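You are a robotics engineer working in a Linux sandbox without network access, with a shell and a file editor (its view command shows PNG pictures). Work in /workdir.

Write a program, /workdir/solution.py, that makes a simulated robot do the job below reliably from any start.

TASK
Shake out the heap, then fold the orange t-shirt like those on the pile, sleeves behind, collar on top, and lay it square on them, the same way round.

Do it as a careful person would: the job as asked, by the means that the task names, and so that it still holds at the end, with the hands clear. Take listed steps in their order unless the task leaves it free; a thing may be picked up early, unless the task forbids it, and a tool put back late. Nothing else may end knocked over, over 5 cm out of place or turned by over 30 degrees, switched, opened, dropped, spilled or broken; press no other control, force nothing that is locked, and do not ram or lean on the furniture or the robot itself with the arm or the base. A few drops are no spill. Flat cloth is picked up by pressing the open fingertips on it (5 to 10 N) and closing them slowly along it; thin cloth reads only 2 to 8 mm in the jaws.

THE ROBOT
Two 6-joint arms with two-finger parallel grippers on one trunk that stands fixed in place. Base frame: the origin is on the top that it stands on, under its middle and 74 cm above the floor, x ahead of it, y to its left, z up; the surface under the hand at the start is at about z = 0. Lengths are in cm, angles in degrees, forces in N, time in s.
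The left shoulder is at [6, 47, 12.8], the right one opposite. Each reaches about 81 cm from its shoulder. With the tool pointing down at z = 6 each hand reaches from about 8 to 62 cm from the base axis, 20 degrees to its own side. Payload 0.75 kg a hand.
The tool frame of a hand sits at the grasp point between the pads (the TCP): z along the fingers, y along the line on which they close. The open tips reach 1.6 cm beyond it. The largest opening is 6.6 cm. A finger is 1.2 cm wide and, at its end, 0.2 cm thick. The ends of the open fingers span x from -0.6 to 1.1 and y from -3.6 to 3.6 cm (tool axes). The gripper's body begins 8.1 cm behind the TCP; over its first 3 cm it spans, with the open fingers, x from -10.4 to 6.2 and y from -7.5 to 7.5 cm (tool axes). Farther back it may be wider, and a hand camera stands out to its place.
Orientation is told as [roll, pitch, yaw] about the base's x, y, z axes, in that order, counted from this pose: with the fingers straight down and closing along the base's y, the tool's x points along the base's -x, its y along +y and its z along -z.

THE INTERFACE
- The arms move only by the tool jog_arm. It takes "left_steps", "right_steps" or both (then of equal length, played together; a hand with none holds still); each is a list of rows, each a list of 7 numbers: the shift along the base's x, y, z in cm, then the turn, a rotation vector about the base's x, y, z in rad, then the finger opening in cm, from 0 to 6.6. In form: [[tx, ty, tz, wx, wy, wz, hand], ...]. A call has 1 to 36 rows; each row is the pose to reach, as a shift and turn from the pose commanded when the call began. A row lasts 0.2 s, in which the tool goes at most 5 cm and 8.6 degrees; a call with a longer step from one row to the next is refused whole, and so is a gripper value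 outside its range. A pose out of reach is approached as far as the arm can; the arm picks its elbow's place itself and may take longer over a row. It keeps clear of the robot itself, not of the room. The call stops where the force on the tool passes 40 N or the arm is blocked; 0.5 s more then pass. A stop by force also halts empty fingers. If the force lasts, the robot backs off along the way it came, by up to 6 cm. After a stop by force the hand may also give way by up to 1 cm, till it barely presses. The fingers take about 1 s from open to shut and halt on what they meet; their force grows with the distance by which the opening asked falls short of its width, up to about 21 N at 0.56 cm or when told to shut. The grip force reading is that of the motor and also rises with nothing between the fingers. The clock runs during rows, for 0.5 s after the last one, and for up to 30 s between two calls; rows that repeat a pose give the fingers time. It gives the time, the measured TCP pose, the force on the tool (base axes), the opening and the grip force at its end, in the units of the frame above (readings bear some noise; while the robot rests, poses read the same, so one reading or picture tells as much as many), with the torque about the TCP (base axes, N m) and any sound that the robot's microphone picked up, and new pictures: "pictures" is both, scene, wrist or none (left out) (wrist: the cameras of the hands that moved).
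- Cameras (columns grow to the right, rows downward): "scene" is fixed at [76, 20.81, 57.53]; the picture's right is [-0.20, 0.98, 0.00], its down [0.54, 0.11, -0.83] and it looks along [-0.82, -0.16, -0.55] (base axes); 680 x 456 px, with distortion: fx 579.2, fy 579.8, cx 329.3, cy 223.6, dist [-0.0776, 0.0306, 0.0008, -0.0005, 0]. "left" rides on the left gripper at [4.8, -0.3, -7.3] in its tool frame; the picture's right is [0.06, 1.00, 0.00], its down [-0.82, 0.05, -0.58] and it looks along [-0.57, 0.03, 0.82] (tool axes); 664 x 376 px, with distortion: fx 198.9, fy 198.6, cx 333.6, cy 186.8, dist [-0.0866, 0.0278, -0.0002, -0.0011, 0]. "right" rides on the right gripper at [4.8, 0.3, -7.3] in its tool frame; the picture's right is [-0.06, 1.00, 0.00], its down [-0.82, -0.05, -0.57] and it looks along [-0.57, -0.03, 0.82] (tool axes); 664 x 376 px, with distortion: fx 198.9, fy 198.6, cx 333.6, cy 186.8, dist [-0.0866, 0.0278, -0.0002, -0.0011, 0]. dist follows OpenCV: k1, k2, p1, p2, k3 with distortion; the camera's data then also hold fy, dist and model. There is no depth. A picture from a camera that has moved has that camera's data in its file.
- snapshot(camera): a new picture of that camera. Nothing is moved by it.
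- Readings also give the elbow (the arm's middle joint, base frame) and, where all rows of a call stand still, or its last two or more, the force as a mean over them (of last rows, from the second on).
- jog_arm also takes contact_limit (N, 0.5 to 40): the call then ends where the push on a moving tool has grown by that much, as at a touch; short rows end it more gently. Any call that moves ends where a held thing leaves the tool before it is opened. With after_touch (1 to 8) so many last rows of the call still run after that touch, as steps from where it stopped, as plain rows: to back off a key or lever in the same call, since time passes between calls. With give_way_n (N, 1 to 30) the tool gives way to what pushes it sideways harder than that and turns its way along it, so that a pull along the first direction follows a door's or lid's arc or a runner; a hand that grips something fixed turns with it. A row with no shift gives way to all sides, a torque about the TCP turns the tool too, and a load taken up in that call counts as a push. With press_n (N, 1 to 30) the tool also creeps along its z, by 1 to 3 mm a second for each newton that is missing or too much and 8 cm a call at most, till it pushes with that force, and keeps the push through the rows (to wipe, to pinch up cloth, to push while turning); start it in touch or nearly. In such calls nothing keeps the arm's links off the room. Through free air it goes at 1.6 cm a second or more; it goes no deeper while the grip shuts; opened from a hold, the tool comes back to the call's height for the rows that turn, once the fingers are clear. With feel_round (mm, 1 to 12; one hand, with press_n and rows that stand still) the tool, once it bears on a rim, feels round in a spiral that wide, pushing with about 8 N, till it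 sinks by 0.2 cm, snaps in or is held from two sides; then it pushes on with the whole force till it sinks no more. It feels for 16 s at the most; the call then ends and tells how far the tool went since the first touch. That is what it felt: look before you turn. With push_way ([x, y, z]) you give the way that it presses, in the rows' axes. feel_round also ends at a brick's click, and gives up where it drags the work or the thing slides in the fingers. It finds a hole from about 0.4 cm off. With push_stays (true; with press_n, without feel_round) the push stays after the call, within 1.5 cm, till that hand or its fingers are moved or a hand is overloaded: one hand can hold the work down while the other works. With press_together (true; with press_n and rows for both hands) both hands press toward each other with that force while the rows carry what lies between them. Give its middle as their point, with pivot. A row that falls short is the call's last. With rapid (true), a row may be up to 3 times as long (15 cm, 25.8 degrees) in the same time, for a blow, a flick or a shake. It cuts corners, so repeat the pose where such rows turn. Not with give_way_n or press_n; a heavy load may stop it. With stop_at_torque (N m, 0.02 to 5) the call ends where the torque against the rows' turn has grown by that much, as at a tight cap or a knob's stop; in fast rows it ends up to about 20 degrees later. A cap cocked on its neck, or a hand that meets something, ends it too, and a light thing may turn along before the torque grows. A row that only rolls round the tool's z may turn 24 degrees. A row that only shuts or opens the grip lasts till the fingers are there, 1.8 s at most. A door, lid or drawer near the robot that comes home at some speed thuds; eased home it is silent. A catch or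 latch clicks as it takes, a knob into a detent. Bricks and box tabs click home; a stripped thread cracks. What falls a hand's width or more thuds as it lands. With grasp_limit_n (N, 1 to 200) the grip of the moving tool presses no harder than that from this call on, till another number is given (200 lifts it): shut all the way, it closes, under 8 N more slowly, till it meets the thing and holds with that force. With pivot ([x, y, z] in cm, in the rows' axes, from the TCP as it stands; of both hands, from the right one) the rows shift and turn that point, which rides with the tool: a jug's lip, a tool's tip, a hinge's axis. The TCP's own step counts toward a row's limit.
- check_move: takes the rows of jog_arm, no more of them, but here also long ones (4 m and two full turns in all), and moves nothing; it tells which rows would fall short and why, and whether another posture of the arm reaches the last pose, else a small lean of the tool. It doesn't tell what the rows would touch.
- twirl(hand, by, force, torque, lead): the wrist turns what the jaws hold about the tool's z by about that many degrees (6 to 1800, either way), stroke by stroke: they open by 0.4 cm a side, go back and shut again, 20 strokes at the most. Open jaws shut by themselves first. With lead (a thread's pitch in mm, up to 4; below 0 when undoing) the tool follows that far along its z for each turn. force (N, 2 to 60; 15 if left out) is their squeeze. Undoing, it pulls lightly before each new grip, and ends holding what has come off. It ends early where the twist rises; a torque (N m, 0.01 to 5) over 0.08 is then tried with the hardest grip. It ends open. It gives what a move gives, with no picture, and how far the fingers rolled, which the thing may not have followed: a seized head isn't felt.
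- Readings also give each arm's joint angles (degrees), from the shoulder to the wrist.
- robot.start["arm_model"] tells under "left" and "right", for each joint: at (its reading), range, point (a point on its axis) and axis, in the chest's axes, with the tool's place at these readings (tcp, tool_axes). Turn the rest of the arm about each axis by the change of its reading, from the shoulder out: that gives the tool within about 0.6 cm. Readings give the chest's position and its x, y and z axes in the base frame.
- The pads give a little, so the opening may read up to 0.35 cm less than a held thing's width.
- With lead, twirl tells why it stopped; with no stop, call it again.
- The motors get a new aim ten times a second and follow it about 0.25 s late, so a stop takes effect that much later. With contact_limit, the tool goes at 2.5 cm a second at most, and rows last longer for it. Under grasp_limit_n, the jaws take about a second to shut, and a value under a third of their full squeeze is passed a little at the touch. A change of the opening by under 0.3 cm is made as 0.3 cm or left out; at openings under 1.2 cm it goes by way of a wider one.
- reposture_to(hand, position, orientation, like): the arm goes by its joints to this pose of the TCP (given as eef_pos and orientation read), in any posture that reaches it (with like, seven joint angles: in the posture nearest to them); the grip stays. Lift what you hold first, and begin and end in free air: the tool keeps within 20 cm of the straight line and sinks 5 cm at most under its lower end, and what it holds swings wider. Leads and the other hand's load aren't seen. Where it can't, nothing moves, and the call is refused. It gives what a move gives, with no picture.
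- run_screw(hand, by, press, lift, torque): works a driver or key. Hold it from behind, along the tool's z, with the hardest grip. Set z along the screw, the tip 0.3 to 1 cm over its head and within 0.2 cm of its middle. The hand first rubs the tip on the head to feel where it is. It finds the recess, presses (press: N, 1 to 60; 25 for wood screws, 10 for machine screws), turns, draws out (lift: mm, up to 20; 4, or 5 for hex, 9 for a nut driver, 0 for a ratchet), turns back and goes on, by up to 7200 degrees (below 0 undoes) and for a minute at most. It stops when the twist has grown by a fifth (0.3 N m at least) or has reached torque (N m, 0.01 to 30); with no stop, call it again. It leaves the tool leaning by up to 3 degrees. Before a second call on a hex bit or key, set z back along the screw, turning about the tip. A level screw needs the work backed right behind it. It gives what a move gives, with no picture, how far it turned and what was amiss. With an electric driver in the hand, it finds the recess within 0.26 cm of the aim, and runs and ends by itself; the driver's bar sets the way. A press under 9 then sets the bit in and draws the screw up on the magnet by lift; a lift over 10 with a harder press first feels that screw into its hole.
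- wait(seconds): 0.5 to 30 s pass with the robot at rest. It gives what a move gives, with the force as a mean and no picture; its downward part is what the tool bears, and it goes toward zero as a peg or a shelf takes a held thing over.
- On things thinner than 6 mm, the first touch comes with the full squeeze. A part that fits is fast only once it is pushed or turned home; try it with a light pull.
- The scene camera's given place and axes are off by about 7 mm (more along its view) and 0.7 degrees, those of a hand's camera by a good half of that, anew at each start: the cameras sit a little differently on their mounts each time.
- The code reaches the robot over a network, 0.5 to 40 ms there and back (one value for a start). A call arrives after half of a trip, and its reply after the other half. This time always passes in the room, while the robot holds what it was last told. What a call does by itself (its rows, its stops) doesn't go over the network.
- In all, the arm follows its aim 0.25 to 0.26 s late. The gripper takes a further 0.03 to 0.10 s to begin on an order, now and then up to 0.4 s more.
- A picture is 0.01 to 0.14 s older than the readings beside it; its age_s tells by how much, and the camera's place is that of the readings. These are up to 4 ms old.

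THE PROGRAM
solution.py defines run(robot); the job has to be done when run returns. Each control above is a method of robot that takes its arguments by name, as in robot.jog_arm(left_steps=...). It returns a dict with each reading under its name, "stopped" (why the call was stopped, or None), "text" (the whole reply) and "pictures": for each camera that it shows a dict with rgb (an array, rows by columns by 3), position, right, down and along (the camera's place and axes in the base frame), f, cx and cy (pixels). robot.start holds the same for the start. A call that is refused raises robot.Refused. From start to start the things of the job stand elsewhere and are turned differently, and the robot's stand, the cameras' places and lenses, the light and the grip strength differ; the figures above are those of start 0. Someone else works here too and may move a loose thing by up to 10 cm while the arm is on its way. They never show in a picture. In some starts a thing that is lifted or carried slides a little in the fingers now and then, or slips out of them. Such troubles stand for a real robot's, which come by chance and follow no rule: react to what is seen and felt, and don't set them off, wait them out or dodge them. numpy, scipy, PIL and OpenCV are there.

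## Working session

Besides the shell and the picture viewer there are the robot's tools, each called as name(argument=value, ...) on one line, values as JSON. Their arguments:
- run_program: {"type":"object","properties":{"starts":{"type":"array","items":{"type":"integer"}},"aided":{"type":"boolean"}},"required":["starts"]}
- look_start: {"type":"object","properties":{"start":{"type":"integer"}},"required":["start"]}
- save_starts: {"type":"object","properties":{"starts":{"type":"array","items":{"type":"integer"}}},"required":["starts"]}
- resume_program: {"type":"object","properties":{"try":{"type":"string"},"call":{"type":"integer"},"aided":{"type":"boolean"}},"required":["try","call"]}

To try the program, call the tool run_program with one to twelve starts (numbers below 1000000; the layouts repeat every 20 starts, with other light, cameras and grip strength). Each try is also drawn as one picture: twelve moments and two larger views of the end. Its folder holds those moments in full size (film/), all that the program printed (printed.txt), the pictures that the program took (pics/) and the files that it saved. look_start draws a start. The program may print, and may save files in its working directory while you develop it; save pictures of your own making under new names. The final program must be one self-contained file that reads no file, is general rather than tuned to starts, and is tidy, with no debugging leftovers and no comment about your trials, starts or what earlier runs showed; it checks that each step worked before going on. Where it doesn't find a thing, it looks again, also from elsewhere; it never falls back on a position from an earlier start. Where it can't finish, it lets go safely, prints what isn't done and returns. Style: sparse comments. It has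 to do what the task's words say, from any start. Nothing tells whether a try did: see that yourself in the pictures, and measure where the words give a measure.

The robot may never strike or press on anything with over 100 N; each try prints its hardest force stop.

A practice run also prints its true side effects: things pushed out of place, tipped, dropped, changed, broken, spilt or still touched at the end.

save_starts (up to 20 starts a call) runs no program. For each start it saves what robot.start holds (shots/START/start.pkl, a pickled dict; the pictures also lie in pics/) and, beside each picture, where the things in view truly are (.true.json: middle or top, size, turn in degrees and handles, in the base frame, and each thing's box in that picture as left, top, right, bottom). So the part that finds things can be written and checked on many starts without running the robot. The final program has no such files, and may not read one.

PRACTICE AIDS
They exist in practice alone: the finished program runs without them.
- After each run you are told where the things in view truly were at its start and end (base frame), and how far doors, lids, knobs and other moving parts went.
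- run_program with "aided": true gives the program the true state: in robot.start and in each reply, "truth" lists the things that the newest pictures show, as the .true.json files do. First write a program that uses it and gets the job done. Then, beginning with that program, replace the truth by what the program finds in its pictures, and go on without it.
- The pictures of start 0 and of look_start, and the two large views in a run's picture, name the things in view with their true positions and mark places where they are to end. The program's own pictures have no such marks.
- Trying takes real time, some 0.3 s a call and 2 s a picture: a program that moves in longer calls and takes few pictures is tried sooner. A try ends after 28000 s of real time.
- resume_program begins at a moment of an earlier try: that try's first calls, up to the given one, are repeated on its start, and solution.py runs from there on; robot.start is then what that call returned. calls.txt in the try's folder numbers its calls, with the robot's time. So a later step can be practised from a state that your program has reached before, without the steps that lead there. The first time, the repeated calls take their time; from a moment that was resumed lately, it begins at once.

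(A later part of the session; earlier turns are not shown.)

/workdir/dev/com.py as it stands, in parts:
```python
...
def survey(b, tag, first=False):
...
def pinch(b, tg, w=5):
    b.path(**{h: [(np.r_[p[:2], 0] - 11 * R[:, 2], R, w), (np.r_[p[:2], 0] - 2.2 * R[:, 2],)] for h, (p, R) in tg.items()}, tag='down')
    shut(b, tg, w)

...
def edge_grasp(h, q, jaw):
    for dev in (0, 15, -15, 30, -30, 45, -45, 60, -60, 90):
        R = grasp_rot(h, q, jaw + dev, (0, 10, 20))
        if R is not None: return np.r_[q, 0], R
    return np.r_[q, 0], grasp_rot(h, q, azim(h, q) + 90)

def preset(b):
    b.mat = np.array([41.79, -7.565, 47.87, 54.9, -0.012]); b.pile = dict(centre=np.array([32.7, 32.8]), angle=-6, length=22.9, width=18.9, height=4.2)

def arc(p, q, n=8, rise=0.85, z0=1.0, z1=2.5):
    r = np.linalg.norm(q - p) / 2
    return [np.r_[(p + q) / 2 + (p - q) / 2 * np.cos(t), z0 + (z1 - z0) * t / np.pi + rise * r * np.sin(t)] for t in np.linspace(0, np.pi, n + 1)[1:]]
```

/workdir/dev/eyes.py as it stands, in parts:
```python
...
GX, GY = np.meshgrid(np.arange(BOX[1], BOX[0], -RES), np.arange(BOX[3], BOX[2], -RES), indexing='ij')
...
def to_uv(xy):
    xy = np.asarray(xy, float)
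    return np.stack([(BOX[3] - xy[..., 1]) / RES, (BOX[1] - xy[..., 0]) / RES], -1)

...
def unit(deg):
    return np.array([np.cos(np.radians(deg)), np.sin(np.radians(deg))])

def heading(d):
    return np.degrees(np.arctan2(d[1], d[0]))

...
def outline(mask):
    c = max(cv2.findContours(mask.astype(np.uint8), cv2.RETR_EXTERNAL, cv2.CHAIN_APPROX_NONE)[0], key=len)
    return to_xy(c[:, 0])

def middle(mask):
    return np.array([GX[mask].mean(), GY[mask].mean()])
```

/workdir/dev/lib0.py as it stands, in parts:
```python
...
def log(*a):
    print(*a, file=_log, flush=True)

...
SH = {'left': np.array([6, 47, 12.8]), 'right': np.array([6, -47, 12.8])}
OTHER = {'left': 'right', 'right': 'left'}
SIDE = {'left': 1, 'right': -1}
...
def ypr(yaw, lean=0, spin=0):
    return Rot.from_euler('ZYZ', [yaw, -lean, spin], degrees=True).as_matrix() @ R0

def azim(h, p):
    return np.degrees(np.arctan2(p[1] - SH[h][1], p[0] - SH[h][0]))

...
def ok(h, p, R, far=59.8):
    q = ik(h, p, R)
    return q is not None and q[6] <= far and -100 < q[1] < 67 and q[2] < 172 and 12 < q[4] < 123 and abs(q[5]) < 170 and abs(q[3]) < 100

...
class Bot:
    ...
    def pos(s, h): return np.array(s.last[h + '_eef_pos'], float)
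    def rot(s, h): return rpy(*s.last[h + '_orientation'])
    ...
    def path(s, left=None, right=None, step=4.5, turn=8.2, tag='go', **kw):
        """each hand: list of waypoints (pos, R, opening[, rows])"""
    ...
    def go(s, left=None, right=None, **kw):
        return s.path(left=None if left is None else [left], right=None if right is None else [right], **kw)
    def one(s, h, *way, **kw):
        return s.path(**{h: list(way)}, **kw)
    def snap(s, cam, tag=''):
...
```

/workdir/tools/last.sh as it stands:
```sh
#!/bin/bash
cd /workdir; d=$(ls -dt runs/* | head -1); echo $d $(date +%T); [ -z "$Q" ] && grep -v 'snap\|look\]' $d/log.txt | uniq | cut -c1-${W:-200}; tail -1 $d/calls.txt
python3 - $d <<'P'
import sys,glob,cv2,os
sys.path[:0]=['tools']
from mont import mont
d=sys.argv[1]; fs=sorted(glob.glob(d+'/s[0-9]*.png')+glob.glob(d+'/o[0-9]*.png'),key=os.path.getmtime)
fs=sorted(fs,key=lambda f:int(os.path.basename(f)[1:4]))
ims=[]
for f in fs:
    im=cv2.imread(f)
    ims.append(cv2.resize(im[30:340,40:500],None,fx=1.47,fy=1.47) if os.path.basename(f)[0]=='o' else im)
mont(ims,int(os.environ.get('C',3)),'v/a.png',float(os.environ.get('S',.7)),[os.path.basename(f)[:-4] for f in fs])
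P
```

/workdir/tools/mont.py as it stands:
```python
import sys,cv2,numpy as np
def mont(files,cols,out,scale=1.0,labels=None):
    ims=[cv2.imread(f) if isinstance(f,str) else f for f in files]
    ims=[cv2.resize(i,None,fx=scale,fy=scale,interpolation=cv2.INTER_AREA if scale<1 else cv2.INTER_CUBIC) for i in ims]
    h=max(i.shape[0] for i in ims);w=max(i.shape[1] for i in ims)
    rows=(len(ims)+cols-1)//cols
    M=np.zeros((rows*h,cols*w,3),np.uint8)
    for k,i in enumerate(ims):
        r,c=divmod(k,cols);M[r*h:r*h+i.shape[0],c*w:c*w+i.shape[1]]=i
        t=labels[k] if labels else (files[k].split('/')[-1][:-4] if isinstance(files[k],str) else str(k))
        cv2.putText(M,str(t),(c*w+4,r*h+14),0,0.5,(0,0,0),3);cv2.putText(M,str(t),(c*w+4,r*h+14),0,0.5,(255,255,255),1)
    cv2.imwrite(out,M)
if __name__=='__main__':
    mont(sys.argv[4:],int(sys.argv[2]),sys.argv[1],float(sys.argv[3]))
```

```bash
cd /workdir && C=3 S=.75 tools/last.sh; python - <<'E'
import json,glob,pickle
for i in range(20):
    T={}
    for f in glob.glob('/workdir/shots/%d/pics/*.true.json'%i):
        j=json.load(open(f)); j=j if isinstance(j,list) else j.get('things',j)
        for t in j:
            c=t.get('centre'); T[(t['name'],round(c[2]))]=(c,t.get('yaw'))
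    print(i,[(k[0][:6],v[0][:2],v[1]) for k,v in T.items() if k[0].startswith(('shirt b','slip')) or (k[0].startswith('folded') and k[1]==3)])
E
```

```text
runs/015_start3 11:12:05
#1 [down] t=184.0 real=2  l [35.25, 9.31, 2.26] [-0.1, -0.1, 2.6] F[1.0, -1.0, 1.7] w 2.97/0.0 | r [36.56, -17.43, 2.51] [0.2, 0.0, 3.2] F[1.0, 0.5, 1.9] w 2.99/0.0
#2 [pinch] t=187.4 real=13  l [35.25, 9.04, 1.74] [-0.7, -0.4, 2.5] F[1.0, -1.8, 5.7] w 0.84/3.4 | r [36.49, -17.25, 1.79] [0.0, -0.1, 3.3] F[1.1, 2.0, 3.8] w 0.24/7.9
#3 [go] t=189.0 real=22  l [35.09, 6.54, 9.39] [1.1, 0.9, 2.8] F[-1.9, 3.3, -2.7] w 0.51/4.5 | r [36.36, -14.56, 9.44] [-1.2, 1.2, 3.3] F[0.6, -0.9, -3.9] w 0.22/7.5
   TRUTH {'centre': [37.9, -4.8, 1.8], 'top_z': 9.0, 'own_corners': [[20.1, -21.1, 1.2], [22.0, 4.8, 1.8], [39.8, 13.7, 1.4], [47.1, -25.3, 0.7]], 'lies_open': 0.75, 'neck': [57.4, -2.7, 0.2]}
#5 [release] t=196.2 real=45  l [35.31, 9.24, 13.71] [1.2, 1.0, 2.7] F[0.4, -0.1, -3.7] w 2.49/0.1 | r [36.73, -17.19, 14.05] [-1.1, 1.2, 3.2] F[1.7, 0.8, -3.8] w 2.53/0.0
      > left hand out of reach, approached as far as the arm can: row 6 (row 6: joint 5 at its end (1 is at the shoulder); short by 0.6 cm and 0.0 degrees)
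SURVEY b area 1168.8400000000001 {'top_z': 3.7, 'own_corners': [[20.1, -21.4, 0.9], [21.7, 4.9, 1.8], [39.8, 13.6, 1.4], [47.1, -25.3, 0.6]], 'lies_open': 0.8, 'neck': [57.4, -2.6, 0.2]}
   TRUTH {'centre': [37.9, -4.9, 0.7], 'top_z': 3.7, 'own_corners': [[20.1, -21.4, 0.9], [21.7, 4.9, 1.8], [39.8, 13.6, 1.4], [47.1, -25.3, 0.6]], 'lies_open': 0.8, 'neck': [57.4, -2.6, 0.2]}
#9 [down] t=201.8 real=55  l [25.77, 8.94, 2.63] [-0.8, -0.6, 2.6] F[1.4, -1.2, 1.4] w 3.5/0.0 | r [27.86, -18.02, 2.77] [0.1, -0.3, 3.0] F[-0.2, 0.5, 1.5] w 3.5/0.0
#10 [pinch] t=204.5 real=64  l [25.86, 8.82, 1.78] [-1.0, -0.8, 2.6] F[0.5, 0.7, 8.1] w 0.2/21.6 | r [27.78, -18.0, 1.86] [0.5, -0.4, 3.0] F[-0.6, 0.7, 6.8] w 0.0/16.8
#11 [go] t=205.6 real=67  l [25.61, 6.29, 8.94] [0.9, 0.0, 2.5] F[0.7, -0.4, -3.9] w 0.2/21.7 | r [27.63, -15.21, 9.34] [-0.9, 0.7, 2.9] F[0.2, 0.3, -3.0] w 0.0/17.2
   TRUTH {'centre': [37.9, -5.0, 1.0], 'top_z': 8.3, 'own_corners': [[20.3, -21.5, 0.6], [21.6, 2.5, 5.3], [39.8, 13.6, 1.4], [47.1, -25.3, 0.6]], 'lies_open': 0.77, 'neck': [57.4, -2.6, 0.2]}
#13 [release] t=208.2 real=74  l [26.5, 8.79, 14.15] [0.7, 0.0, 2.6] F[1.0, -0.2, -3.3] w 2.51/0.0 | r [27.88, -17.81, 14.0] [-0.8, 0.8, 3.1] F[1.0, 0.5, -3.5] w 2.51/0.0
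SURVEY b area 1181.3600000000001 {'top_z': 3.6, 'own_corners': [[20.3, -21.5, 0.6], [21.2, 4.8, 1.5], [39.8, 13.6, 1.4], [47.1, -25.3, 0.6]], 'lies_open': 0.8, 'neck': [57.4, -2.6, 0.2]}
   TRUTH {'centre': [37.8, -4.8, 0.7], 'top_z': 3.6, 'own_corners': [[20.3, -21.5, 0.6], [21.2, 4.8, 1.5], [39.8, 13.6, 1.4], [47.1, -25.3, 0.6]], 'lies_open': 0.8, 'neck': [57.4, -2.6, 0.2]}
80 211.5 s snapshot
0 [('folded', [34.8, 32.9], -85.0), ('slip t', [48.5, -28.8], -90.0)]
1 [('slip t', [43.5, -28.8], -90.0), ('folded', [29.5, 39.7], -104.0)]
2 [('folded', [35.4, 35.0], -110.0), ('slip t', [48.5, -38.8], -90.0), ('shirt ', [64.1, 34.2], -88.0)]
3 [('folded', [32.7, 32.8], -96.0), ('slip t', [48.5, -38.8], -90.0), ('shirt ', [61.6, 35.9], -87.0)]
4 [('folded', [29.6, 30.7], -87.0), ('slip t', [43.5, -33.8], -90.0), ('shirt ', [58.7, 41.5], -89.0)]
5 [('folded', [32.6, 45.7], -79.0), ('slip t', [48.5, -28.8], -90.0), ('shirt ', [61.8, 43.5], -91.0)]
6 [('folded', [31.6, 38.4], -85.0), ('slip t', [48.5, -33.8], -90.0)]
7 [('slip t', [43.5, -38.8], -90.0), ('folded', [26.7, 33.8], -73.0), ('shirt ', [59.6, 34.0], -94.0)]
8 [('folded', [32.2, 26.0], -71.0), ('slip t', [48.5, -38.8], -90.0)]
9 [('slip t', [38.5, -38.8], -90.0), ('folded', [25.5, 26.5], -78.0), ('shirt ', [54.0, 32.7], -95.0)]
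10 [('folded', [34.6, 35.4], -83.0), ('slip t', [48.5, -38.8], -90.0)]
11 [('folded', [30.9, 35.6], -85.0), ('slip t', [48.5, -38.8], -90.0)]
12 [('folded', [31.8, 26.6], -68.0), ('slip t', [48.5, -38.8], -90.0)]
13 [('slip t', [48.5, -28.8], -90.0), ('folded', [32.5, 44.8], -107.0)]
14 [('slip t', [48.5, -38.8], -90.0), ('folded', [30.5, 36.8], -88.0), ('shirt ', [62.5, 35.2], -98.0)]
15 [('slip t', [48.5, -38.8], -90.0), ('folded', [35.2, 30.2], -92.0)]
16 [('folded', [31.9, 29.7], -75.0), ('slip t', [48.5, -38.8], -90.0)]
17 [('folded', [31.5, 34.9], -68.0), ('slip t', [48.5, -38.8], -90.0)]
18 [('folded', [34.8, 28.5], -79.0), ('slip t', [48.5, -38.8], -90.0)]
19 [('folded', [33.4, 38.6], -90.0), ('slip t', [48.5, -38.8], -90.0), ('shirt ', [63.0, 36.2], -82.0)]
```

View /workdir/v/a.png

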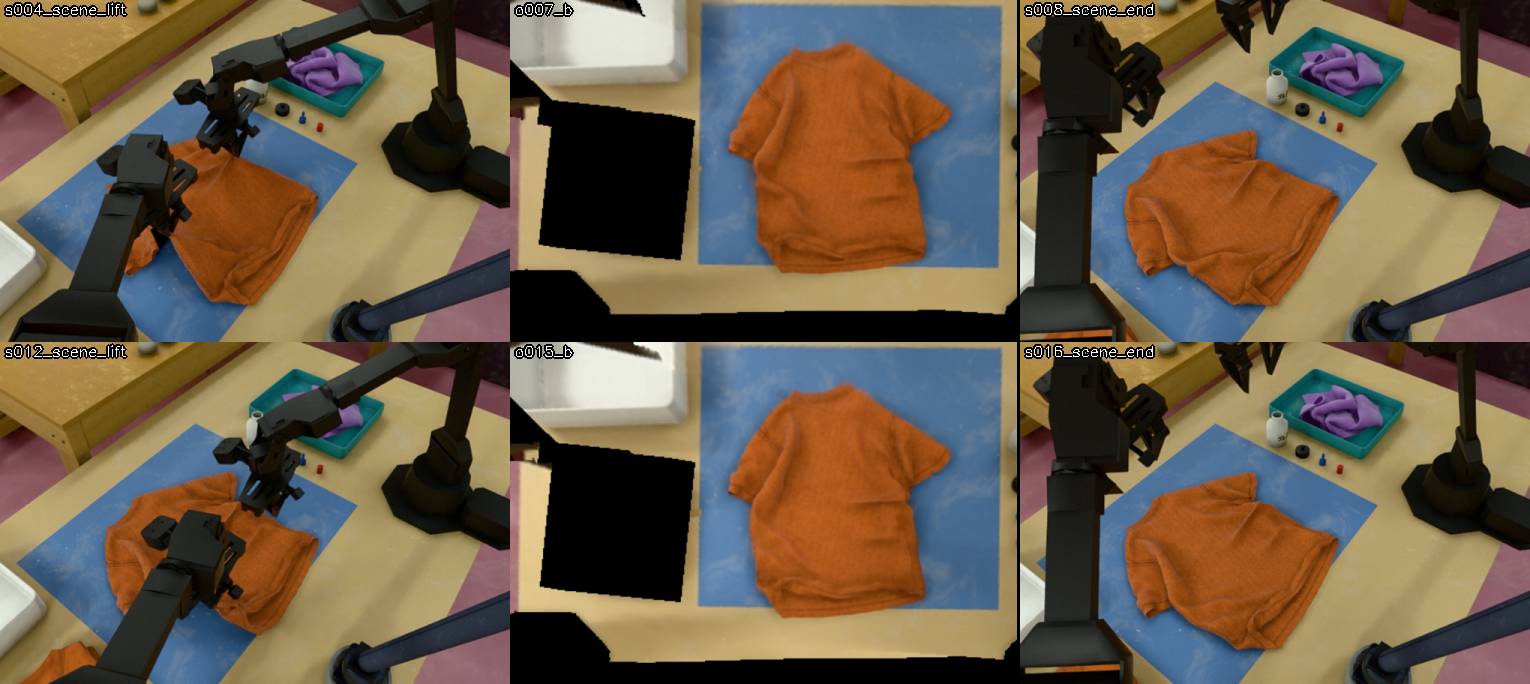

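```bash
cd /workdir && cat >> dev/com.py <<'E'
def stroke(b, moves, force=4, w=3):
    """moves: hand -> (from, to)"""
    tg = {h: edge_grasp(h, np.array(p, float), heading(np.array(q) - p) + 90 if np.linalg.norm(np.array(q) - p) > 0.1 else azim(h, p) + 90) for h, (p, q) in moves.items()}
    b.path(**{h: [(np.r_[b.pos(h)[:2], max(b.pos(h)[2], 9)], None, w), (p - 10 * R[:, 2], R, w), (p - 2.4 * R[:, 2],)] for h, (p, R) in tg.items()}, tag='down')
    b.path(**{h: [(None, None, w, 3), (b.pos(h) + np.r_[np.array(q) - p, 0],)] for h, (p, q) in moves.items()}, step=1.2, press_n=force, tag='stroke')
    b.path(**{h: [(b.pos(h) + [0, 0, 10],)] for h in moves}, tag='up')
E
cat > dev/e8.py <<'E'
def run(robot):
    b = Bot(robot); preset(b)
    c, ang = np.array([38, -4.7]), 3
    at = lambda a, s: c + a * unit(ang) + s * unit(ang + 90)
    stroke(b, {'left': (at(3, 8), at(4, 8)), 'right': (at(-18.7, -11), at(-25, -11))}, 3)
    b.snap('scene', 'r')
    stroke(b, {'right': (at(3, -5), at(4, -5)), 'left': (at(-16.5, 12.5), at(-25, 13))}, 3)
    m, t = survey(b, 'b')
    b.snap('scene', 'end')
E
cat dev/lib0.py dev/vis.py dev/eyes.py dev/com.py dev/e8.py > solution.py
```

```text
(no output)
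```

resume_program(try="011_start3", call=64, aided=true)

```text
start 3: the program ran to its end; ended at 199 s after 10 calls; force stops 0; side effects: none; picture: runs/016_start3/film.png
truly, at the start (base frame, cm): orange t-shirt middle [28.8, -0.8, 3.2], its own corners (two of the hem, then the upper outer ends) [[29.7, 2.5, 0.1], [31.0, -3.3, 0.2], [30.9, -12.8, 0.1], [23.6, 3.8, 0.1]], the middle of its top edge [29.8, -2.5, 5.5], 19% lying open; folded orange t-shirt middle [32.7, 32.8, 3.1], turned -96.0 degrees; folded orange t-shirt middle [32.5, 31.4, 1.0], turned -99.0 degrees; nozzle cap middle [30.2, -38.8, 1.0], turned -90.0 degrees; trailer nozzle middle [35.0, -38.8, 1.7], turned -90.0 degrees; trailer lid middle [40.8, -38.8, 1.3], turned -90.0 degrees; slip trailer bottle middle [48.5, -38.8, 4.2], turned -90.0 degrees; shirt basket middle [61.6, 35.9, 3.0], turned -87.0 degrees
truly, at the end (base frame, cm): orange t-shirt middle [36.6, -5.1, 0.5], its own corners (two of the hem, then the upper outer ends) [[13.8, -20.9, 0.5], [20.1, 5.0, 1.7], [46.7, 17.7, 1.6], [46.0, -27.5, 0.9]], the middle of its top edge [56.1, -5.0, 0.2], 89% lying open; slip trailer bottle middle [48.5, -38.8, 4.2], turned -90.0 degrees; trailer lid middle [40.8, -38.8, 1.3], turned -90.0 degrees; trailer nozzle middle [35.0, -38.8, 1.7], turned -90.0 degrees; nozzle cap middle [30.2, -38.8, 1.0], turned -90.0 degrees; folded orange t-shirt middle [32.7, 32.8, 3.1], turned -96.0 degrees; folded orange t-shirt middle [32.5, 31.4, 1.0], turned -99.0 degrees; purple towel middle [40.4, -55.8, 2.4], its own corners [[32.3, -57.5, 0.7], [42.9, -48.2, 0.8], [54.0, -58.1, 0.7], [34.3, -66.0, 1.0]], 30% lying open
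```

```bash
cd /workdir && C=2 S=1 tools/last.sh
```

```text
runs/016_start3 11:14:39
#1 [down] t=185.0 real=2  l [40.5, 3.49, 2.46] [0.2, 0.0, 2.7] F[1.3, -1.1, 1.6] w 2.97/0.0 | r [19.9, -16.9, 2.76] [0.1, -0.3, 3.0] F[0.9, 0.6, 2.1] w 3.06/0.0
#2 [stroke] t=187.3 real=9  l [40.83, 3.1, 1.79] [0.0, -0.1, 2.3] F[-8.3, 8.8, 5.1] w 2.99/0.3 | r [14.14, -17.04, 1.76] [0.2, -0.7, 2.3] F[4.9, 4.1, 6.6] w 3.06/0.2
#3 [up] t=188.4 real=12  l [41.44, 3.37, 10.14] [1.1, 0.8, 2.9] F[-4.0, 4.0, -2.7] w 2.97/0.0 | r [13.51, -17.6, 11.06] [-1.2, -0.2, 2.9] F[0.3, 0.2, -3.3] w 3.06/0.0
   TRUTH {'centre': [36.5, -5.2, 0.5], 'top_z': 2.4, 'own_corners': [[13.7, -20.8, 0.5], [20.1, 5.0, 1.7], [46.7, 17.7, 1.6], [46.0, -27.5, 0.9]], 'lies_open': 0.89, 'neck': [55.9, -5.2, 0.2]}
#5 [down] t=191.0 real=16  l [20.77, 6.72, 4.33] [-1.2, -0.8, -0.4] F[1.0, -0.5, 2.0] w 2.97/0.0 | r [41.18, -9.2, 2.93] [0.9, 0.2, 3.3] F[1.2, 0.7, 1.4] w 3.06/0.0
#6 [stroke] t=193.7 real=25  l [12.29, 6.96, 1.64] [0.2, -0.7, -0.5] F[1.6, -7.6, -2.1] w 2.97/0.1 | r [41.75, -8.89, 1.78] [1.1, 0.2, 3.8] F[-7.0, -5.5, 4.7] w 3.04/0.1
#7 [up] t=194.4 real=27  l [12.28, 6.96, 1.66] [0.1, -0.7, -0.4] F[0.6, -6.8, -2.4] w 2.97/0.0 | r [41.74, -9.36, 2.99] [-0.4, 1.8, 3.5] F[-0.3, 1.1, -3.3] w 3.06/0.1
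      > left hand out of reach, approached as far as the arm can: row 1 (row 1: the arm would meet the robot's body; short by 3.3 cm and 0.0 degrees)
SURVEY b area 1314.7600000000002 {'top_z': 2.4, 'own_corners': [[13.8, -20.9, 0.5], [20.1, 5.0, 1.7], [46.7, 17.7, 1.6], [46.0, -27.5, 0.9]], 'lies_open': 0.89, 'neck': [56.1, -5.0, 0.2]}
   TRUTH {'centre': [36.6, -5.1, 0.5], 'top_z': 2.4, 'own_corners': [[13.8, -20.9, 0.5], [20.1, 5.0, 1.7], [46.7, 17.7, 1.6], [46.0, -27.5, 0.9]], 'lies_open': 0.89, 'neck': [56.1, -5.0, 0.2]}
74 198.6 s snapshot
```

View /workdir/v/a.png

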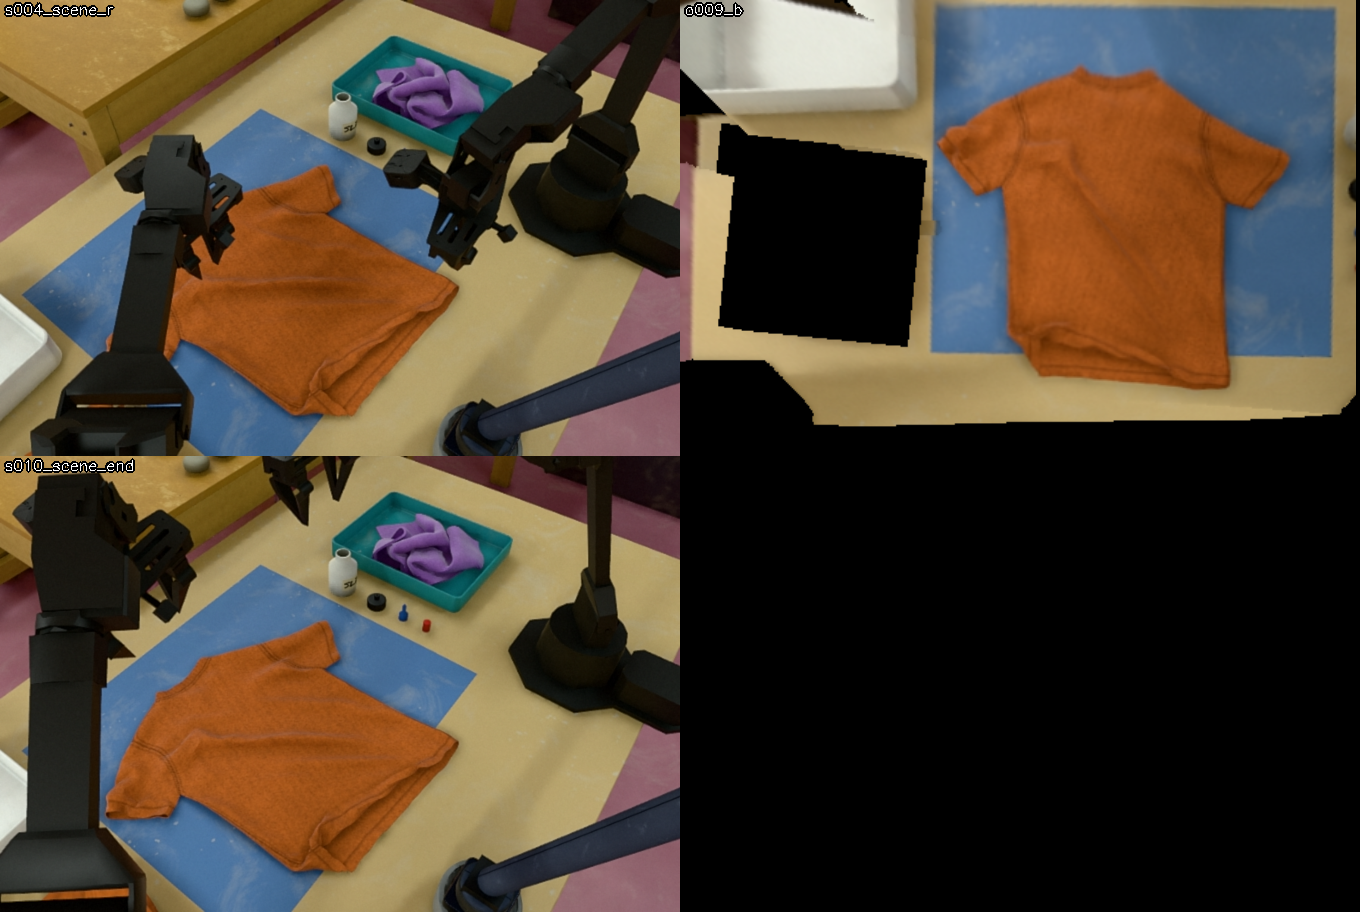

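```bash
cd /workdir && cat >> dev/eyes.py <<'E'

HALF = np.array([[21, 0], [21.8, 4.7], [16.3, 12.5], [10.5, 23], [3.8, 18.3], [4.8, 14.8], [-21.8, 14.8]])
PATTERN = np.r_[HALF, HALF[:0:-1] * [1, -1]]

def place(pose, pts):
    pts = np.asarray(pts, float)
    return pose[:2] + pts[..., :1] * unit(pose[2]) + pts[..., 1:] * unit(pose[2] + 90)

def within(pose, xy):
    d = np.asarray(xy, float) - pose[:2]
    return np.stack([d @ unit(pose[2]), d @ unit(pose[2] + 90)], -1)

def resample(poly, gap=0.5):
    p = np.r_[poly, poly[:1]]; s = np.r_[0, np.cumsum(np.linalg.norm(np.diff(p, axis=0), axis=1))]
    t = np.arange(0, s[-1], gap)
    return np.c_[np.interp(t, s, p[:, 0]), np.interp(t, s, p[:, 1])]

def filled(poly):
    m = np.zeros(GX.shape, np.uint8)
    cv2.fillPoly(m, [np.round(to_uv(poly) * 8).astype(np.int32)], 1, shift=3)
    return m > 0

def fit_pattern(mask):
    from scipy.spatial import cKDTree
    o = resample(outline(mask), 1.0); T = resample(PATTERN, 0.25); tree = cKDTree(T); c = middle(mask); found = []
    for angle in range(0, 360, 15):
        pose = np.r_[c, angle]
        for scale in (4, 4, 3, 3, 2, 2, 1.5, 1.5, 1, 1, 1, 1):
            q = within(pose, o); d, i = tree.query(q); w = 1 / (1 + (d / scale) ** 2) ** 2
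            n = np.roll(T, -1, 0)[i] - np.roll(T, 1, 0)[i]; n = n[:, ::-1] * [1, -1] / np.linalg.norm(n, axis=1)[:, None]
            J = np.c_[n, q[:, 0] * n[:, 1] - q[:, 1] * n[:, 0]]
            e = np.linalg.solve(J.T @ (J * w[:, None]) + np.diag([.5, .5, 50]), J.T @ (w * ((q - T[i]) * n).sum(1)))
            pose = np.r_[place(pose, e[:2]), pose[2] + np.degrees(e[2])]
        f = filled(place(pose, PATTERN))
        found.append((np.mean(1 / (1 + (d / 1.2) ** 2)) * (f & mask).sum() / (f | mask).sum(), pose))
    return max(found, key=lambda t: t[0])
E
cat > dev/e9.py <<'E'
def let_go(b, way, run=4.5):
    """way: hand -> direction of the wipe"""
    b.path(**{h: [(None, None, 2.5, 1), (b.pos(h) + np.r_[d * run, 0.3], None, None, 3), (b.pos(h) + np.r_[d * (run + 1), 12],)] for h, d in way.items()}, tag='release')

def run(robot):
    b = Bot(robot); preset(b)
    b.path(left=[([22, 10, 20], ypr(-60), 3)], right=[([45, -14, 20], ypr(0), 3)])
    tg = {'left': (np.array([20.5, 5.0, 0]), ypr(-90, 10)), 'right': (np.array([50, -8.0, 0]), ypr(45, 10))}
    pinch(b, {'left': tg['left']}, 3)
    b.path(right=[([50, -8, 8], tg['right'][1]), ([50, -8, 1.2],)], left=[([19, 7, 5],), ([19, 7, 5],)])
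    b.path(left=[([15, 9.5, 2.5],)])
    b.path(right=[([50, -8, 15],)])
    let_go(b, {'left': unit(130)}, 3)
    m, t = survey(b, 'flat')
    q, pose = fit_pattern(m); log('fit', q, pose)
    for near in ('left', 'right'):
        far = OTHER[near]; k = SIDE[near]; f = 9.9
        at = lambda a, s: place(pose, [a, k * s])
        pts = {near: (7.5, 19.5), far: (-16, 13.8)}
        b.path(**{h: [(np.r_[at(*p), 20], edge_grasp(h, at(*p), pose[2] + 90)[1], 4)] for h, p in pts.items()})
        pinch(b, {h: edge_grasp(h, at(*p), pose[2] + 90) for h, p in pts.items()}, 4)
        b.path(**{h: [(p, None, 0) for p in arc(at(a, s), at(a, 2 * f - s), z0=3.5, z1=4.5 + (near == 'right') * .5)] for h, (a, s) in pts.items()})
        b.snap('scene', 'over')
        let_go(b, {h: -k * unit(pose[2] + 90) for h in SH})
        m, t = survey(b, near)
    b.snap('scene', 'end')
E
cat dev/lib0.py dev/vis.py dev/eyes.py dev/com.py dev/e9.py > solution.py; python - <<'E'
import pickle,time,numpy as np,cv2
exec(open('dev/eyes.py').read())
for f in ['016_start3/o009_b','011_start3/o006_b','008_start4/o045_flat','008_start3/o045_flat','008_start3/o035_sleeves','008_start5/o045_flat']:
    t=time.time(); print(fit_pattern(pickle.load(open('runs/'+f+'.pkl','rb'))['mask']),time.time()-t)
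E
```

```text
(np.float64(0.6507952469787935), array([34.79094046, -5.18578053, -0.16940704])) 0.3539097309112549
(np.float64(0.7862588468169495), array([37.05362644, -4.61097648,  3.3658288 ])) 0.08641290664672852
(np.float64(0.4257837162907168), array([27.64482526, -1.03713976,  5.69713262])) 0.08048152923583984
(np.float64(0.4022332223860365), array([29.35368023, -5.51623627,  3.09646372])) 0.08391046524047852
(np.float64(0.4055214593027128), array([ 31.17722832, -10.77832843, 269.94017153])) 0.06540775299072266
(np.float64(0.4706766245002448), array([ 28.53625646,  -0.23545644, -10.87985143])) 0.06200432777404785
```

resume_program(try="016_start3", call=74, aided=true)

```text
start 3: the program ran to its end; ended at 246 s after 26 calls; force stops 0; side effects: none; picture: runs/017_start3/film.png
truly, at the start (base frame, cm): orange t-shirt middle [28.8, -0.8, 3.2], its own corners (two of the hem, then the upper outer ends) [[29.7, 2.5, 0.1], [31.0, -3.3, 0.2], [30.9, -12.8, 0.1], [23.6, 3.8, 0.1]], the middle of its top edge [29.8, -2.5, 5.5], 19% lying open; folded orange t-shirt middle [32.7, 32.8, 3.1], turned -96.0 degrees; folded orange t-shirt middle [32.5, 31.4, 1.0], turned -99.0 degrees; nozzle cap middle [30.2, -38.8, 1.0], turned -90.0 degrees; trailer nozzle middle [35.0, -38.8, 1.7], turned -90.0 degrees; trailer lid middle [40.8, -38.8, 1.3], turned -90.0 degrees; slip trailer bottle middle [48.5, -38.8, 4.2], turned -90.0 degrees; shirt basket middle [61.6, 35.9, 3.0], turned -87.0 degrees
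truly, at the end (base frame, cm): orange t-shirt middle [33.5, -3.3, 0.4], its own corners (two of the hem, then the upper outer ends) [[12.6, -18.5, 0.8], [12.9, 9.4, 2.1], [41.3, 18.7, 1.4], [43.5, -25.8, 2.2]], the middle of its top edge [52.9, -2.9, 0.2], 91% lying open; slip trailer bottle middle [48.5, -38.8, 4.2], turned -90.0 degrees; trailer lid middle [40.8, -38.8, 1.3], turned -90.0 degrees; trailer nozzle middle [35.0, -38.8, 1.7], turned -90.0 degrees; nozzle cap middle [30.2, -38.8, 1.0], turned -90.0 degrees; folded orange t-shirt middle [32.7, 32.8, 3.1], turned -96.0 degrees; folded orange t-shirt middle [32.5, 31.4, 1.0], turned -99.0 degrees; purple towel middle [40.4, -55.8, 2.4], its own corners [[32.3, -57.5, 0.7], [42.9, -48.2, 0.8], [54.0, -58.1, 0.7], [34.3, -66.0, 1.0]], 30% lying open; teal tray middle [42.0, -56.5, 2.0], turned 0.0 degrees
```

```bash
cd /workdir && C=3 S=.75 tools/last.sh
```

```text
runs/017_start3 11:18:33
#1 [go] t=200.8 real=2  l [21.7, 9.94, 19.63] [-1.0, 1.1, -60.2] F[3.5, -7.4, 1.3] w 3.04/0.0 | r [44.82, -14.23, 19.89] [-0.1, 0.7, 0.0] F[-6.8, -6.0, -3.0] w 2.97/0.0
#2 [down] t=202.5 real=3  l [20.51, 5.91, 3.06] [0.0, -10.8, -89.9] F[0.3, -0.4, 2.3] w 3.04/0.0
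#3 [pinch] t=206.2 real=16  l [20.4, 5.34, 1.74] [0.1, -12.0, -90.1] F[0.1, -1.1, 9.1] w 0.42/22.3
#4 [go] t=208.5 real=24  l [19.13, 7.32, 3.79] [-0.5, -10.6, -89.8] F[2.3, -6.0, -2.1] w 0.42/22.1 | r [50.21, -8.01, 2.01] [0.6, -11.1, 45.2] F[0.9, 0.7, 12.4] w 2.97/0.1
#5 [go] t=209.4 real=27  l [15.16, 9.64, 2.84] [-0.2, -10.5, -89.9] F[3.0, -6.1, -2.9] w 0.42/21.8
#6 [go] t=210.5 real=34  r [49.76, -8.02, 12.81] [0.9, -8.9, 45.2] F[-2.5, -2.7, -2.2] w 2.97/0.1
#7 [release] t=212.1 real=38  l [13.54, 11.03, 3.04] [-0.5, -10.0, -90.0] F[0.9, -6.5, -1.2] w 2.51/0.0
      > left hand out of reach, approached as far as the arm can: row 4 (row 4: the arm would meet the robot's body; short by 1.0 cm and 0.0 degrees)
SURVEY flat area 1333.5200000000002 {'top_z': 2.4, 'own_corners': [[12.6, -18.5, 0.8], [12.9, 9.4, 2.1], [41.3, 18.7, 1.4], [43.5, -25.8, 2.2]], 'lies_open': 0.91, 'neck': [52.9, -2.9, 0.2]}
fit 0.6916427958864885 [ 32.91991597  -3.54709937 358.97809138]
#10 [go] t=219.4 real=50  l [40.91, 13.54, 21.16] [-2.5, -1.8, -0.9] F[7.8, -8.7, 2.5] w 4.53/0.0 | r [22.85, 3.0, 22.36] [-0.2, -15.3, -0.1] F[-2.1, -10.6, -4.5] w 4.44/0.0
      > right hand out of reach, approached as far as the arm can: row 8 (row 8: the arm would meet the robot's body; short by 1.5 cm and 1.0 degrees)
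#11 [down] t=220.6 real=51  l [40.86, 14.26, 18.7] [-2.0, -1.4, -1.3] F[7.3, -7.0, 2.5] w 4.03/0.0 | r [22.87, 3.0, 22.37] [-0.1, -15.4, -0.2] F[-2.3, -9.0, -3.2] w 3.96/0.1
      > right hand out of reach, approached as far as the arm can: row 1 (row 1: the arm would meet the robot's body; short by 4.4 cm and 1.0 degrees)
#12 [pinch] t=223.8 real=53  l [40.96, 14.19, 16.99] [-2.3, -1.6, -1.2] F[3.4, -3.5, 3.0] w 0.0/17.6 | r [23.55, 3.2, 18.91] [-1.4, -15.2, 0.1] F[2.6, 12.6, 2.6] w 0.0/17.0
#13 [go] t=224.5 real=54  l [40.92, 14.63, 14.52] [-2.2, -1.5, -1.2] F[4.0, -3.8, 1.6] w 0.0/17.5 | r [23.37, 3.54, 18.44] [-0.7, -15.4, -0.4] F[1.3, 7.3, 2.0] w 0.0/17.1
      > right hand out of reach, approached as far as the arm can: row 1 (row 1: the arm would meet the robot's body; short by 3.0 cm and 0.0 degrees)
   TRUTH {'centre': [33.5, -3.3, 0.4], 'top_z': 2.4, 'own_corners': [[12.6, -18.5, 0.8], [12.9, 9.4, 2.1], [41.3, 18.7, 1.4], [43.5, -25.8, 2.2]], 'lies_open': 0.91, 'neck': [52.9, -2.9, 0.2]}
#15 [release] t=227.7 real=56  l [41.06, 9.01, 26.51] [-4.7, -4.2, -1.2] F[-7.2, 8.3, -5.8] w 2.51/0.1 | r [23.27, -2.08, 30.93] [-0.2, -15.5, -0.3] F[-2.8, -8.1, -4.9] w 2.51/0.0
SURVEY left area 1333.4000000000003 {'top_z': 2.4, 'own_corners': [[12.6, -18.5, 0.8], [12.9, 9.4, 2.1], [41.3, 18.7, 1.4], [43.5, -25.8, 2.2]], 'lies_open': 0.91, 'neck': [52.9, -2.9, 0.2]}
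#18 [go] t=233.7 real=64  l [19.93, -13.68, 20.94] [-4.2, -24.6, -68.8] F[-2.7, 6.9, -2.0] w 4.36/0.0 | r [40.09, -22.96, 20.24] [-0.8, 1.0, -0.5] F[6.9, 4.9, 1.5] w 4.36/0.0
      > left hand out of reach, approached as far as the arm can: row 10 (row 10: the arm would meet the robot's body; short by 1.4 cm and 3.0 degrees)
#19 [down] t=234.9 real=65  l [19.98, -13.75, 20.94] [-4.2, -24.9, -68.8] F[0.0, -1.4, 1.3] w 4.05/0.1 | r [40.08, -23.13, 17.29] [-0.3, 0.3, -0.7] F[4.8, 3.7, 2.1] w 4.05/0.1
      > left hand out of reach, approached as far as the arm can: row 1 (row 1: the arm would meet the robot's body; short by 3.7 cm and 4.0 degrees)
#20 [pinch] t=237.9 real=66  l [20.2, -14.6, 19.24] [-4.2, -25.5, -68.7] F[-0.9, 5.3, -0.1] w 0.0/17.0 | r [40.04, -23.21, 15.47] [0.0, -0.2, -0.9] F[3.4, 3.0, 2.1] w 0.0/16.8
#21 [go] t=238.6 real=68  l [20.2, -14.69, 19.23] [-4.2, -25.7, -68.7] F[0.9, -2.1, 3.6] w 0.0/17.4 | r [40.11, -23.13, 13.73] [0.4, -0.7, -0.9] F[-0.2, 0.3, 2.2] w 0.0/16.6
      > left hand out of reach, approached as far as the arm can: row 1 (row 1: the arm would meet the robot's body; short by 3.6 cm and 0.0 degrees)
   TRUTH {'centre': [33.5, -3.3, 0.4], 'top_z': 2.4, 'own_corners': [[12.6, -18.5, 0.8], [12.9, 9.4, 2.1], [41.3, 18.7, 1.4], [43.5, -25.8, 2.2]], 'lies_open': 0.91, 'neck': [52.9, -2.9, 0.2]}
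#23 [release] t=241.3 real=71  l [20.12, -9.6, 31.11] [-4.6, -29.2, -68.8] F[-1.9, 9.3, -5.4] w 2.51/0.1 | r [40.2, -17.7, 25.17] [0.2, -0.4, -0.9] F[-4.7, -4.5, -2.9] w 2.51/0.1
SURVEY right area 1332.6000000000004 {'top_z': 2.4, 'own_corners': [[12.6, -18.5, 0.8], [12.9, 9.4, 2.1], [41.3, 18.7, 1.4], [43.5, -25.8, 2.2]], 'lies_open': 0.91, 'neck': [52.9, -2.9, 0.2]}
   TRUTH {'centre': [33.5, -3.3, 0.4], 'top_z': 2.4, 'own_corners': [[12.6, -18.5, 0.8], [12.9, 9.4, 2.1], [41.3, 18.7, 1.4], [43.5, -25.8, 2.2]], 'lies_open': 0.91, 'neck': [52.9, -2.9, 0.2]}
100 245.7 s snapshot
```

View /workdir/v/a.png

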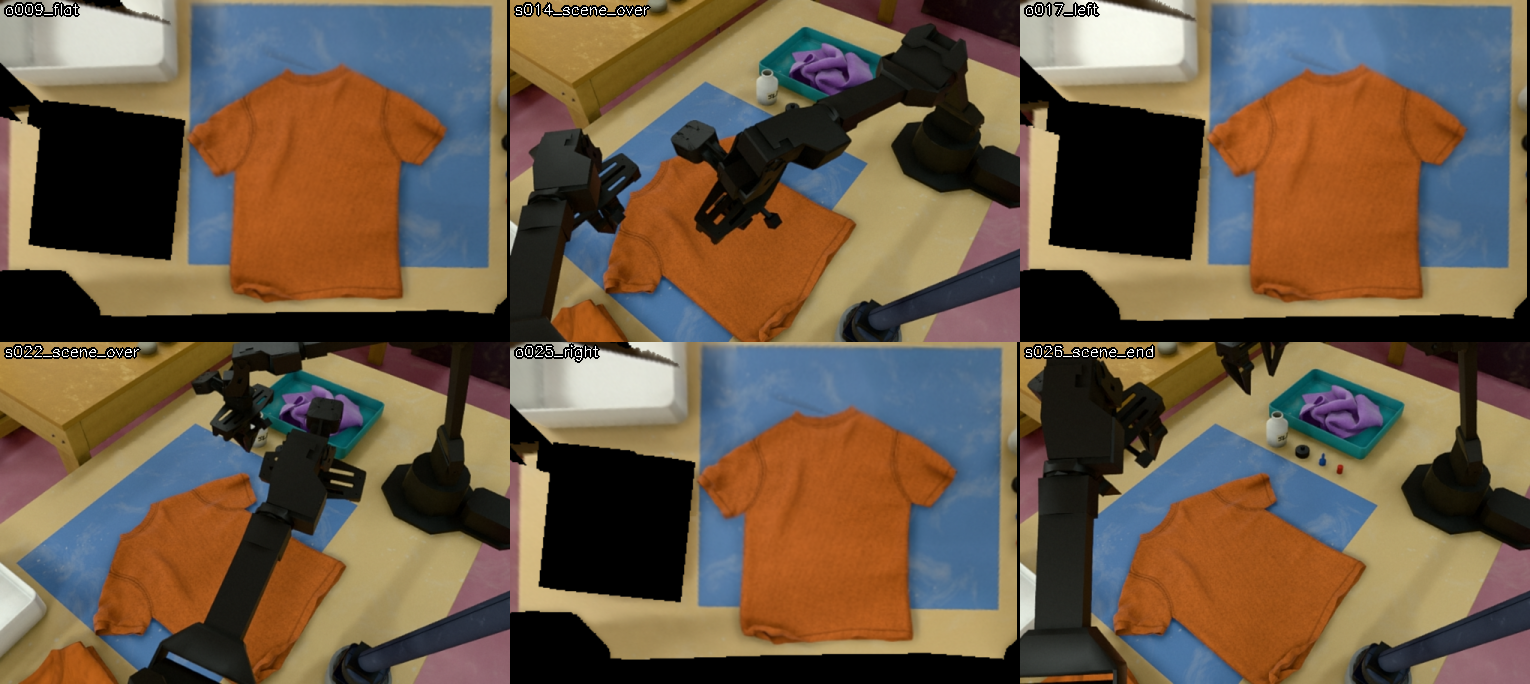

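```bash
cd /workdir
python - <<'E'
s=open('dev/e9.py').read()
open('dev/com.py','a').write(s[:s.index('def run(robot)')])
E
cat > dev/e9.py <<'E'
def probe(b):
    import re
    b.go(left=([32, 12, 20], ypr(0), 4), right=([30, -35, 25], ypr(0), 4))
    h = 'left'; p0, A = b.pos(h), b.rot(h); first = True
    for yaw, lean in ((0, 0), (-45, 0), (-90, 0), (-90, 30), (-70, 45)):
        for z in (2, 35):
            line = []
            for y in (20, 15, 10, 5, 0, -5, -10, -15):
                R = ypr(yaw, lean)
                if not ok(h, [24, y, z], R): line.append('-'); continue
                rows = [[float(v) for v in np.r_[np.array([x, y, z]) - p0, Rot.from_matrix(R @ A.T).as_rotvec(), 4]] for x in range(26, 5, -1)]
                r = b.r.check_move(left_steps=rows)
                if first: log({k: v for k, v in r.items() if k != 'pictures'}); first = False
                m = re.search(r'row (\d+)', r['text'])
                line.append(('%d%s' % (27 - int(m.group(1)), '' if 'body' in r['text'] else '*')) if m else 'ok')
            log(yaw, lean, z, line)

def run(robot):
    b = Bot(robot); preset(b)
    probe(b)
    pose = np.array([32.9, -3.55, -1.0])
    stroke(b, {h: (place(pose, [13, SIDE[h] * 10]), place(pose, [17.5, SIDE[h] * 10])) for h in SH}, 3)
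    m, t = survey(b, 'flat')
    q, pose = fit_pattern(m); log('fit', q, pose)
    f = 9.9
    for a, s in ((-18, 13.8), (7.5, 19.5)):
        for h in SH:
            k = SIDE[h]; at = lambda a, s: place(pose, [a, k * s])
            pinch(b, {h: edge_grasp(h, at(a, s), pose[2] + 90)}, 4)
            b.one(h, *[(p, None, 0) for p in arc(at(a, s), at(a, 2 * f - s), z0=3.5, z1=4.5 + (h == 'right') * .5)])
            let_go(b, {h: -k * unit(pose[2] + 90)}, 3 if a < 0 else 4.5)
            b.one(h, ([32, pose[1] + k * 22, 22], ypr(0)))
            b.snap('scene', 'over')
    m, t = survey(b, 'sides')
E
cat dev/lib0.py dev/vis.py dev/eyes.py dev/com.py dev/e9.py > solution.py
```

```text
(no output)
```

resume_program(try="017_start3", call=83, aided=true)

```text
start 3: the program ran to its end; ended at 286 s after 80 calls; force stops 0; side effects: none; picture: runs/018_start3/film.png
truly, at the start (base frame, cm): orange t-shirt middle [28.8, -0.8, 3.2], its own corners (two of the hem, then the upper outer ends) [[29.7, 2.5, 0.1], [31.0, -3.3, 0.2], [30.9, -12.8, 0.1], [23.6, 3.8, 0.1]], the middle of its top edge [29.8, -2.5, 5.5], 19% lying open; folded orange t-shirt middle [32.7, 32.8, 3.1], turned -96.0 degrees; folded orange t-shirt middle [32.5, 31.4, 1.0], turned -99.0 degrees; nozzle cap middle [30.2, -38.8, 1.0], turned -90.0 degrees; trailer nozzle middle [35.0, -38.8, 1.7], turned -90.0 degrees; trailer lid middle [40.8, -38.8, 1.3], turned -90.0 degrees; slip trailer bottle middle [48.5, -38.8, 4.2], turned -90.0 degrees; shirt basket middle [61.6, 35.9, 3.0], turned -87.0 degrees
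truly, at the end (base frame, cm): orange t-shirt middle [36.0, -3.7, 0.8], its own corners (two of the hem, then the upper outer ends) [[16.7, -9.4, 1.5], [15.2, 2.2, 2.4], [41.1, 0.0, 0.8], [41.4, -7.7, 3.0]], the middle of its top edge [55.6, -2.2, 0.2], 58% lying open; slip trailer bottle middle [48.5, -38.8, 4.2], turned -90.0 degrees; trailer lid middle [40.8, -38.8, 1.3], turned -90.0 degrees; trailer nozzle middle [35.0, -38.8, 1.7], turned -90.0 degrees; nozzle cap middle [30.2, -38.8, 1.0], turned -90.0 degrees; folded orange t-shirt middle [32.7, 32.8, 3.1], turned -96.0 degrees; folded orange t-shirt middle [32.5, 31.4, 1.0], turned -99.0 degrees; purple towel middle [40.4, -55.8, 2.4], its own corners [[32.3, -57.5, 0.7], [42.9, -48.2, 0.8], [54.0, -58.1, 0.7], [34.3, -66.0, 1.0]], 30% lying open
```

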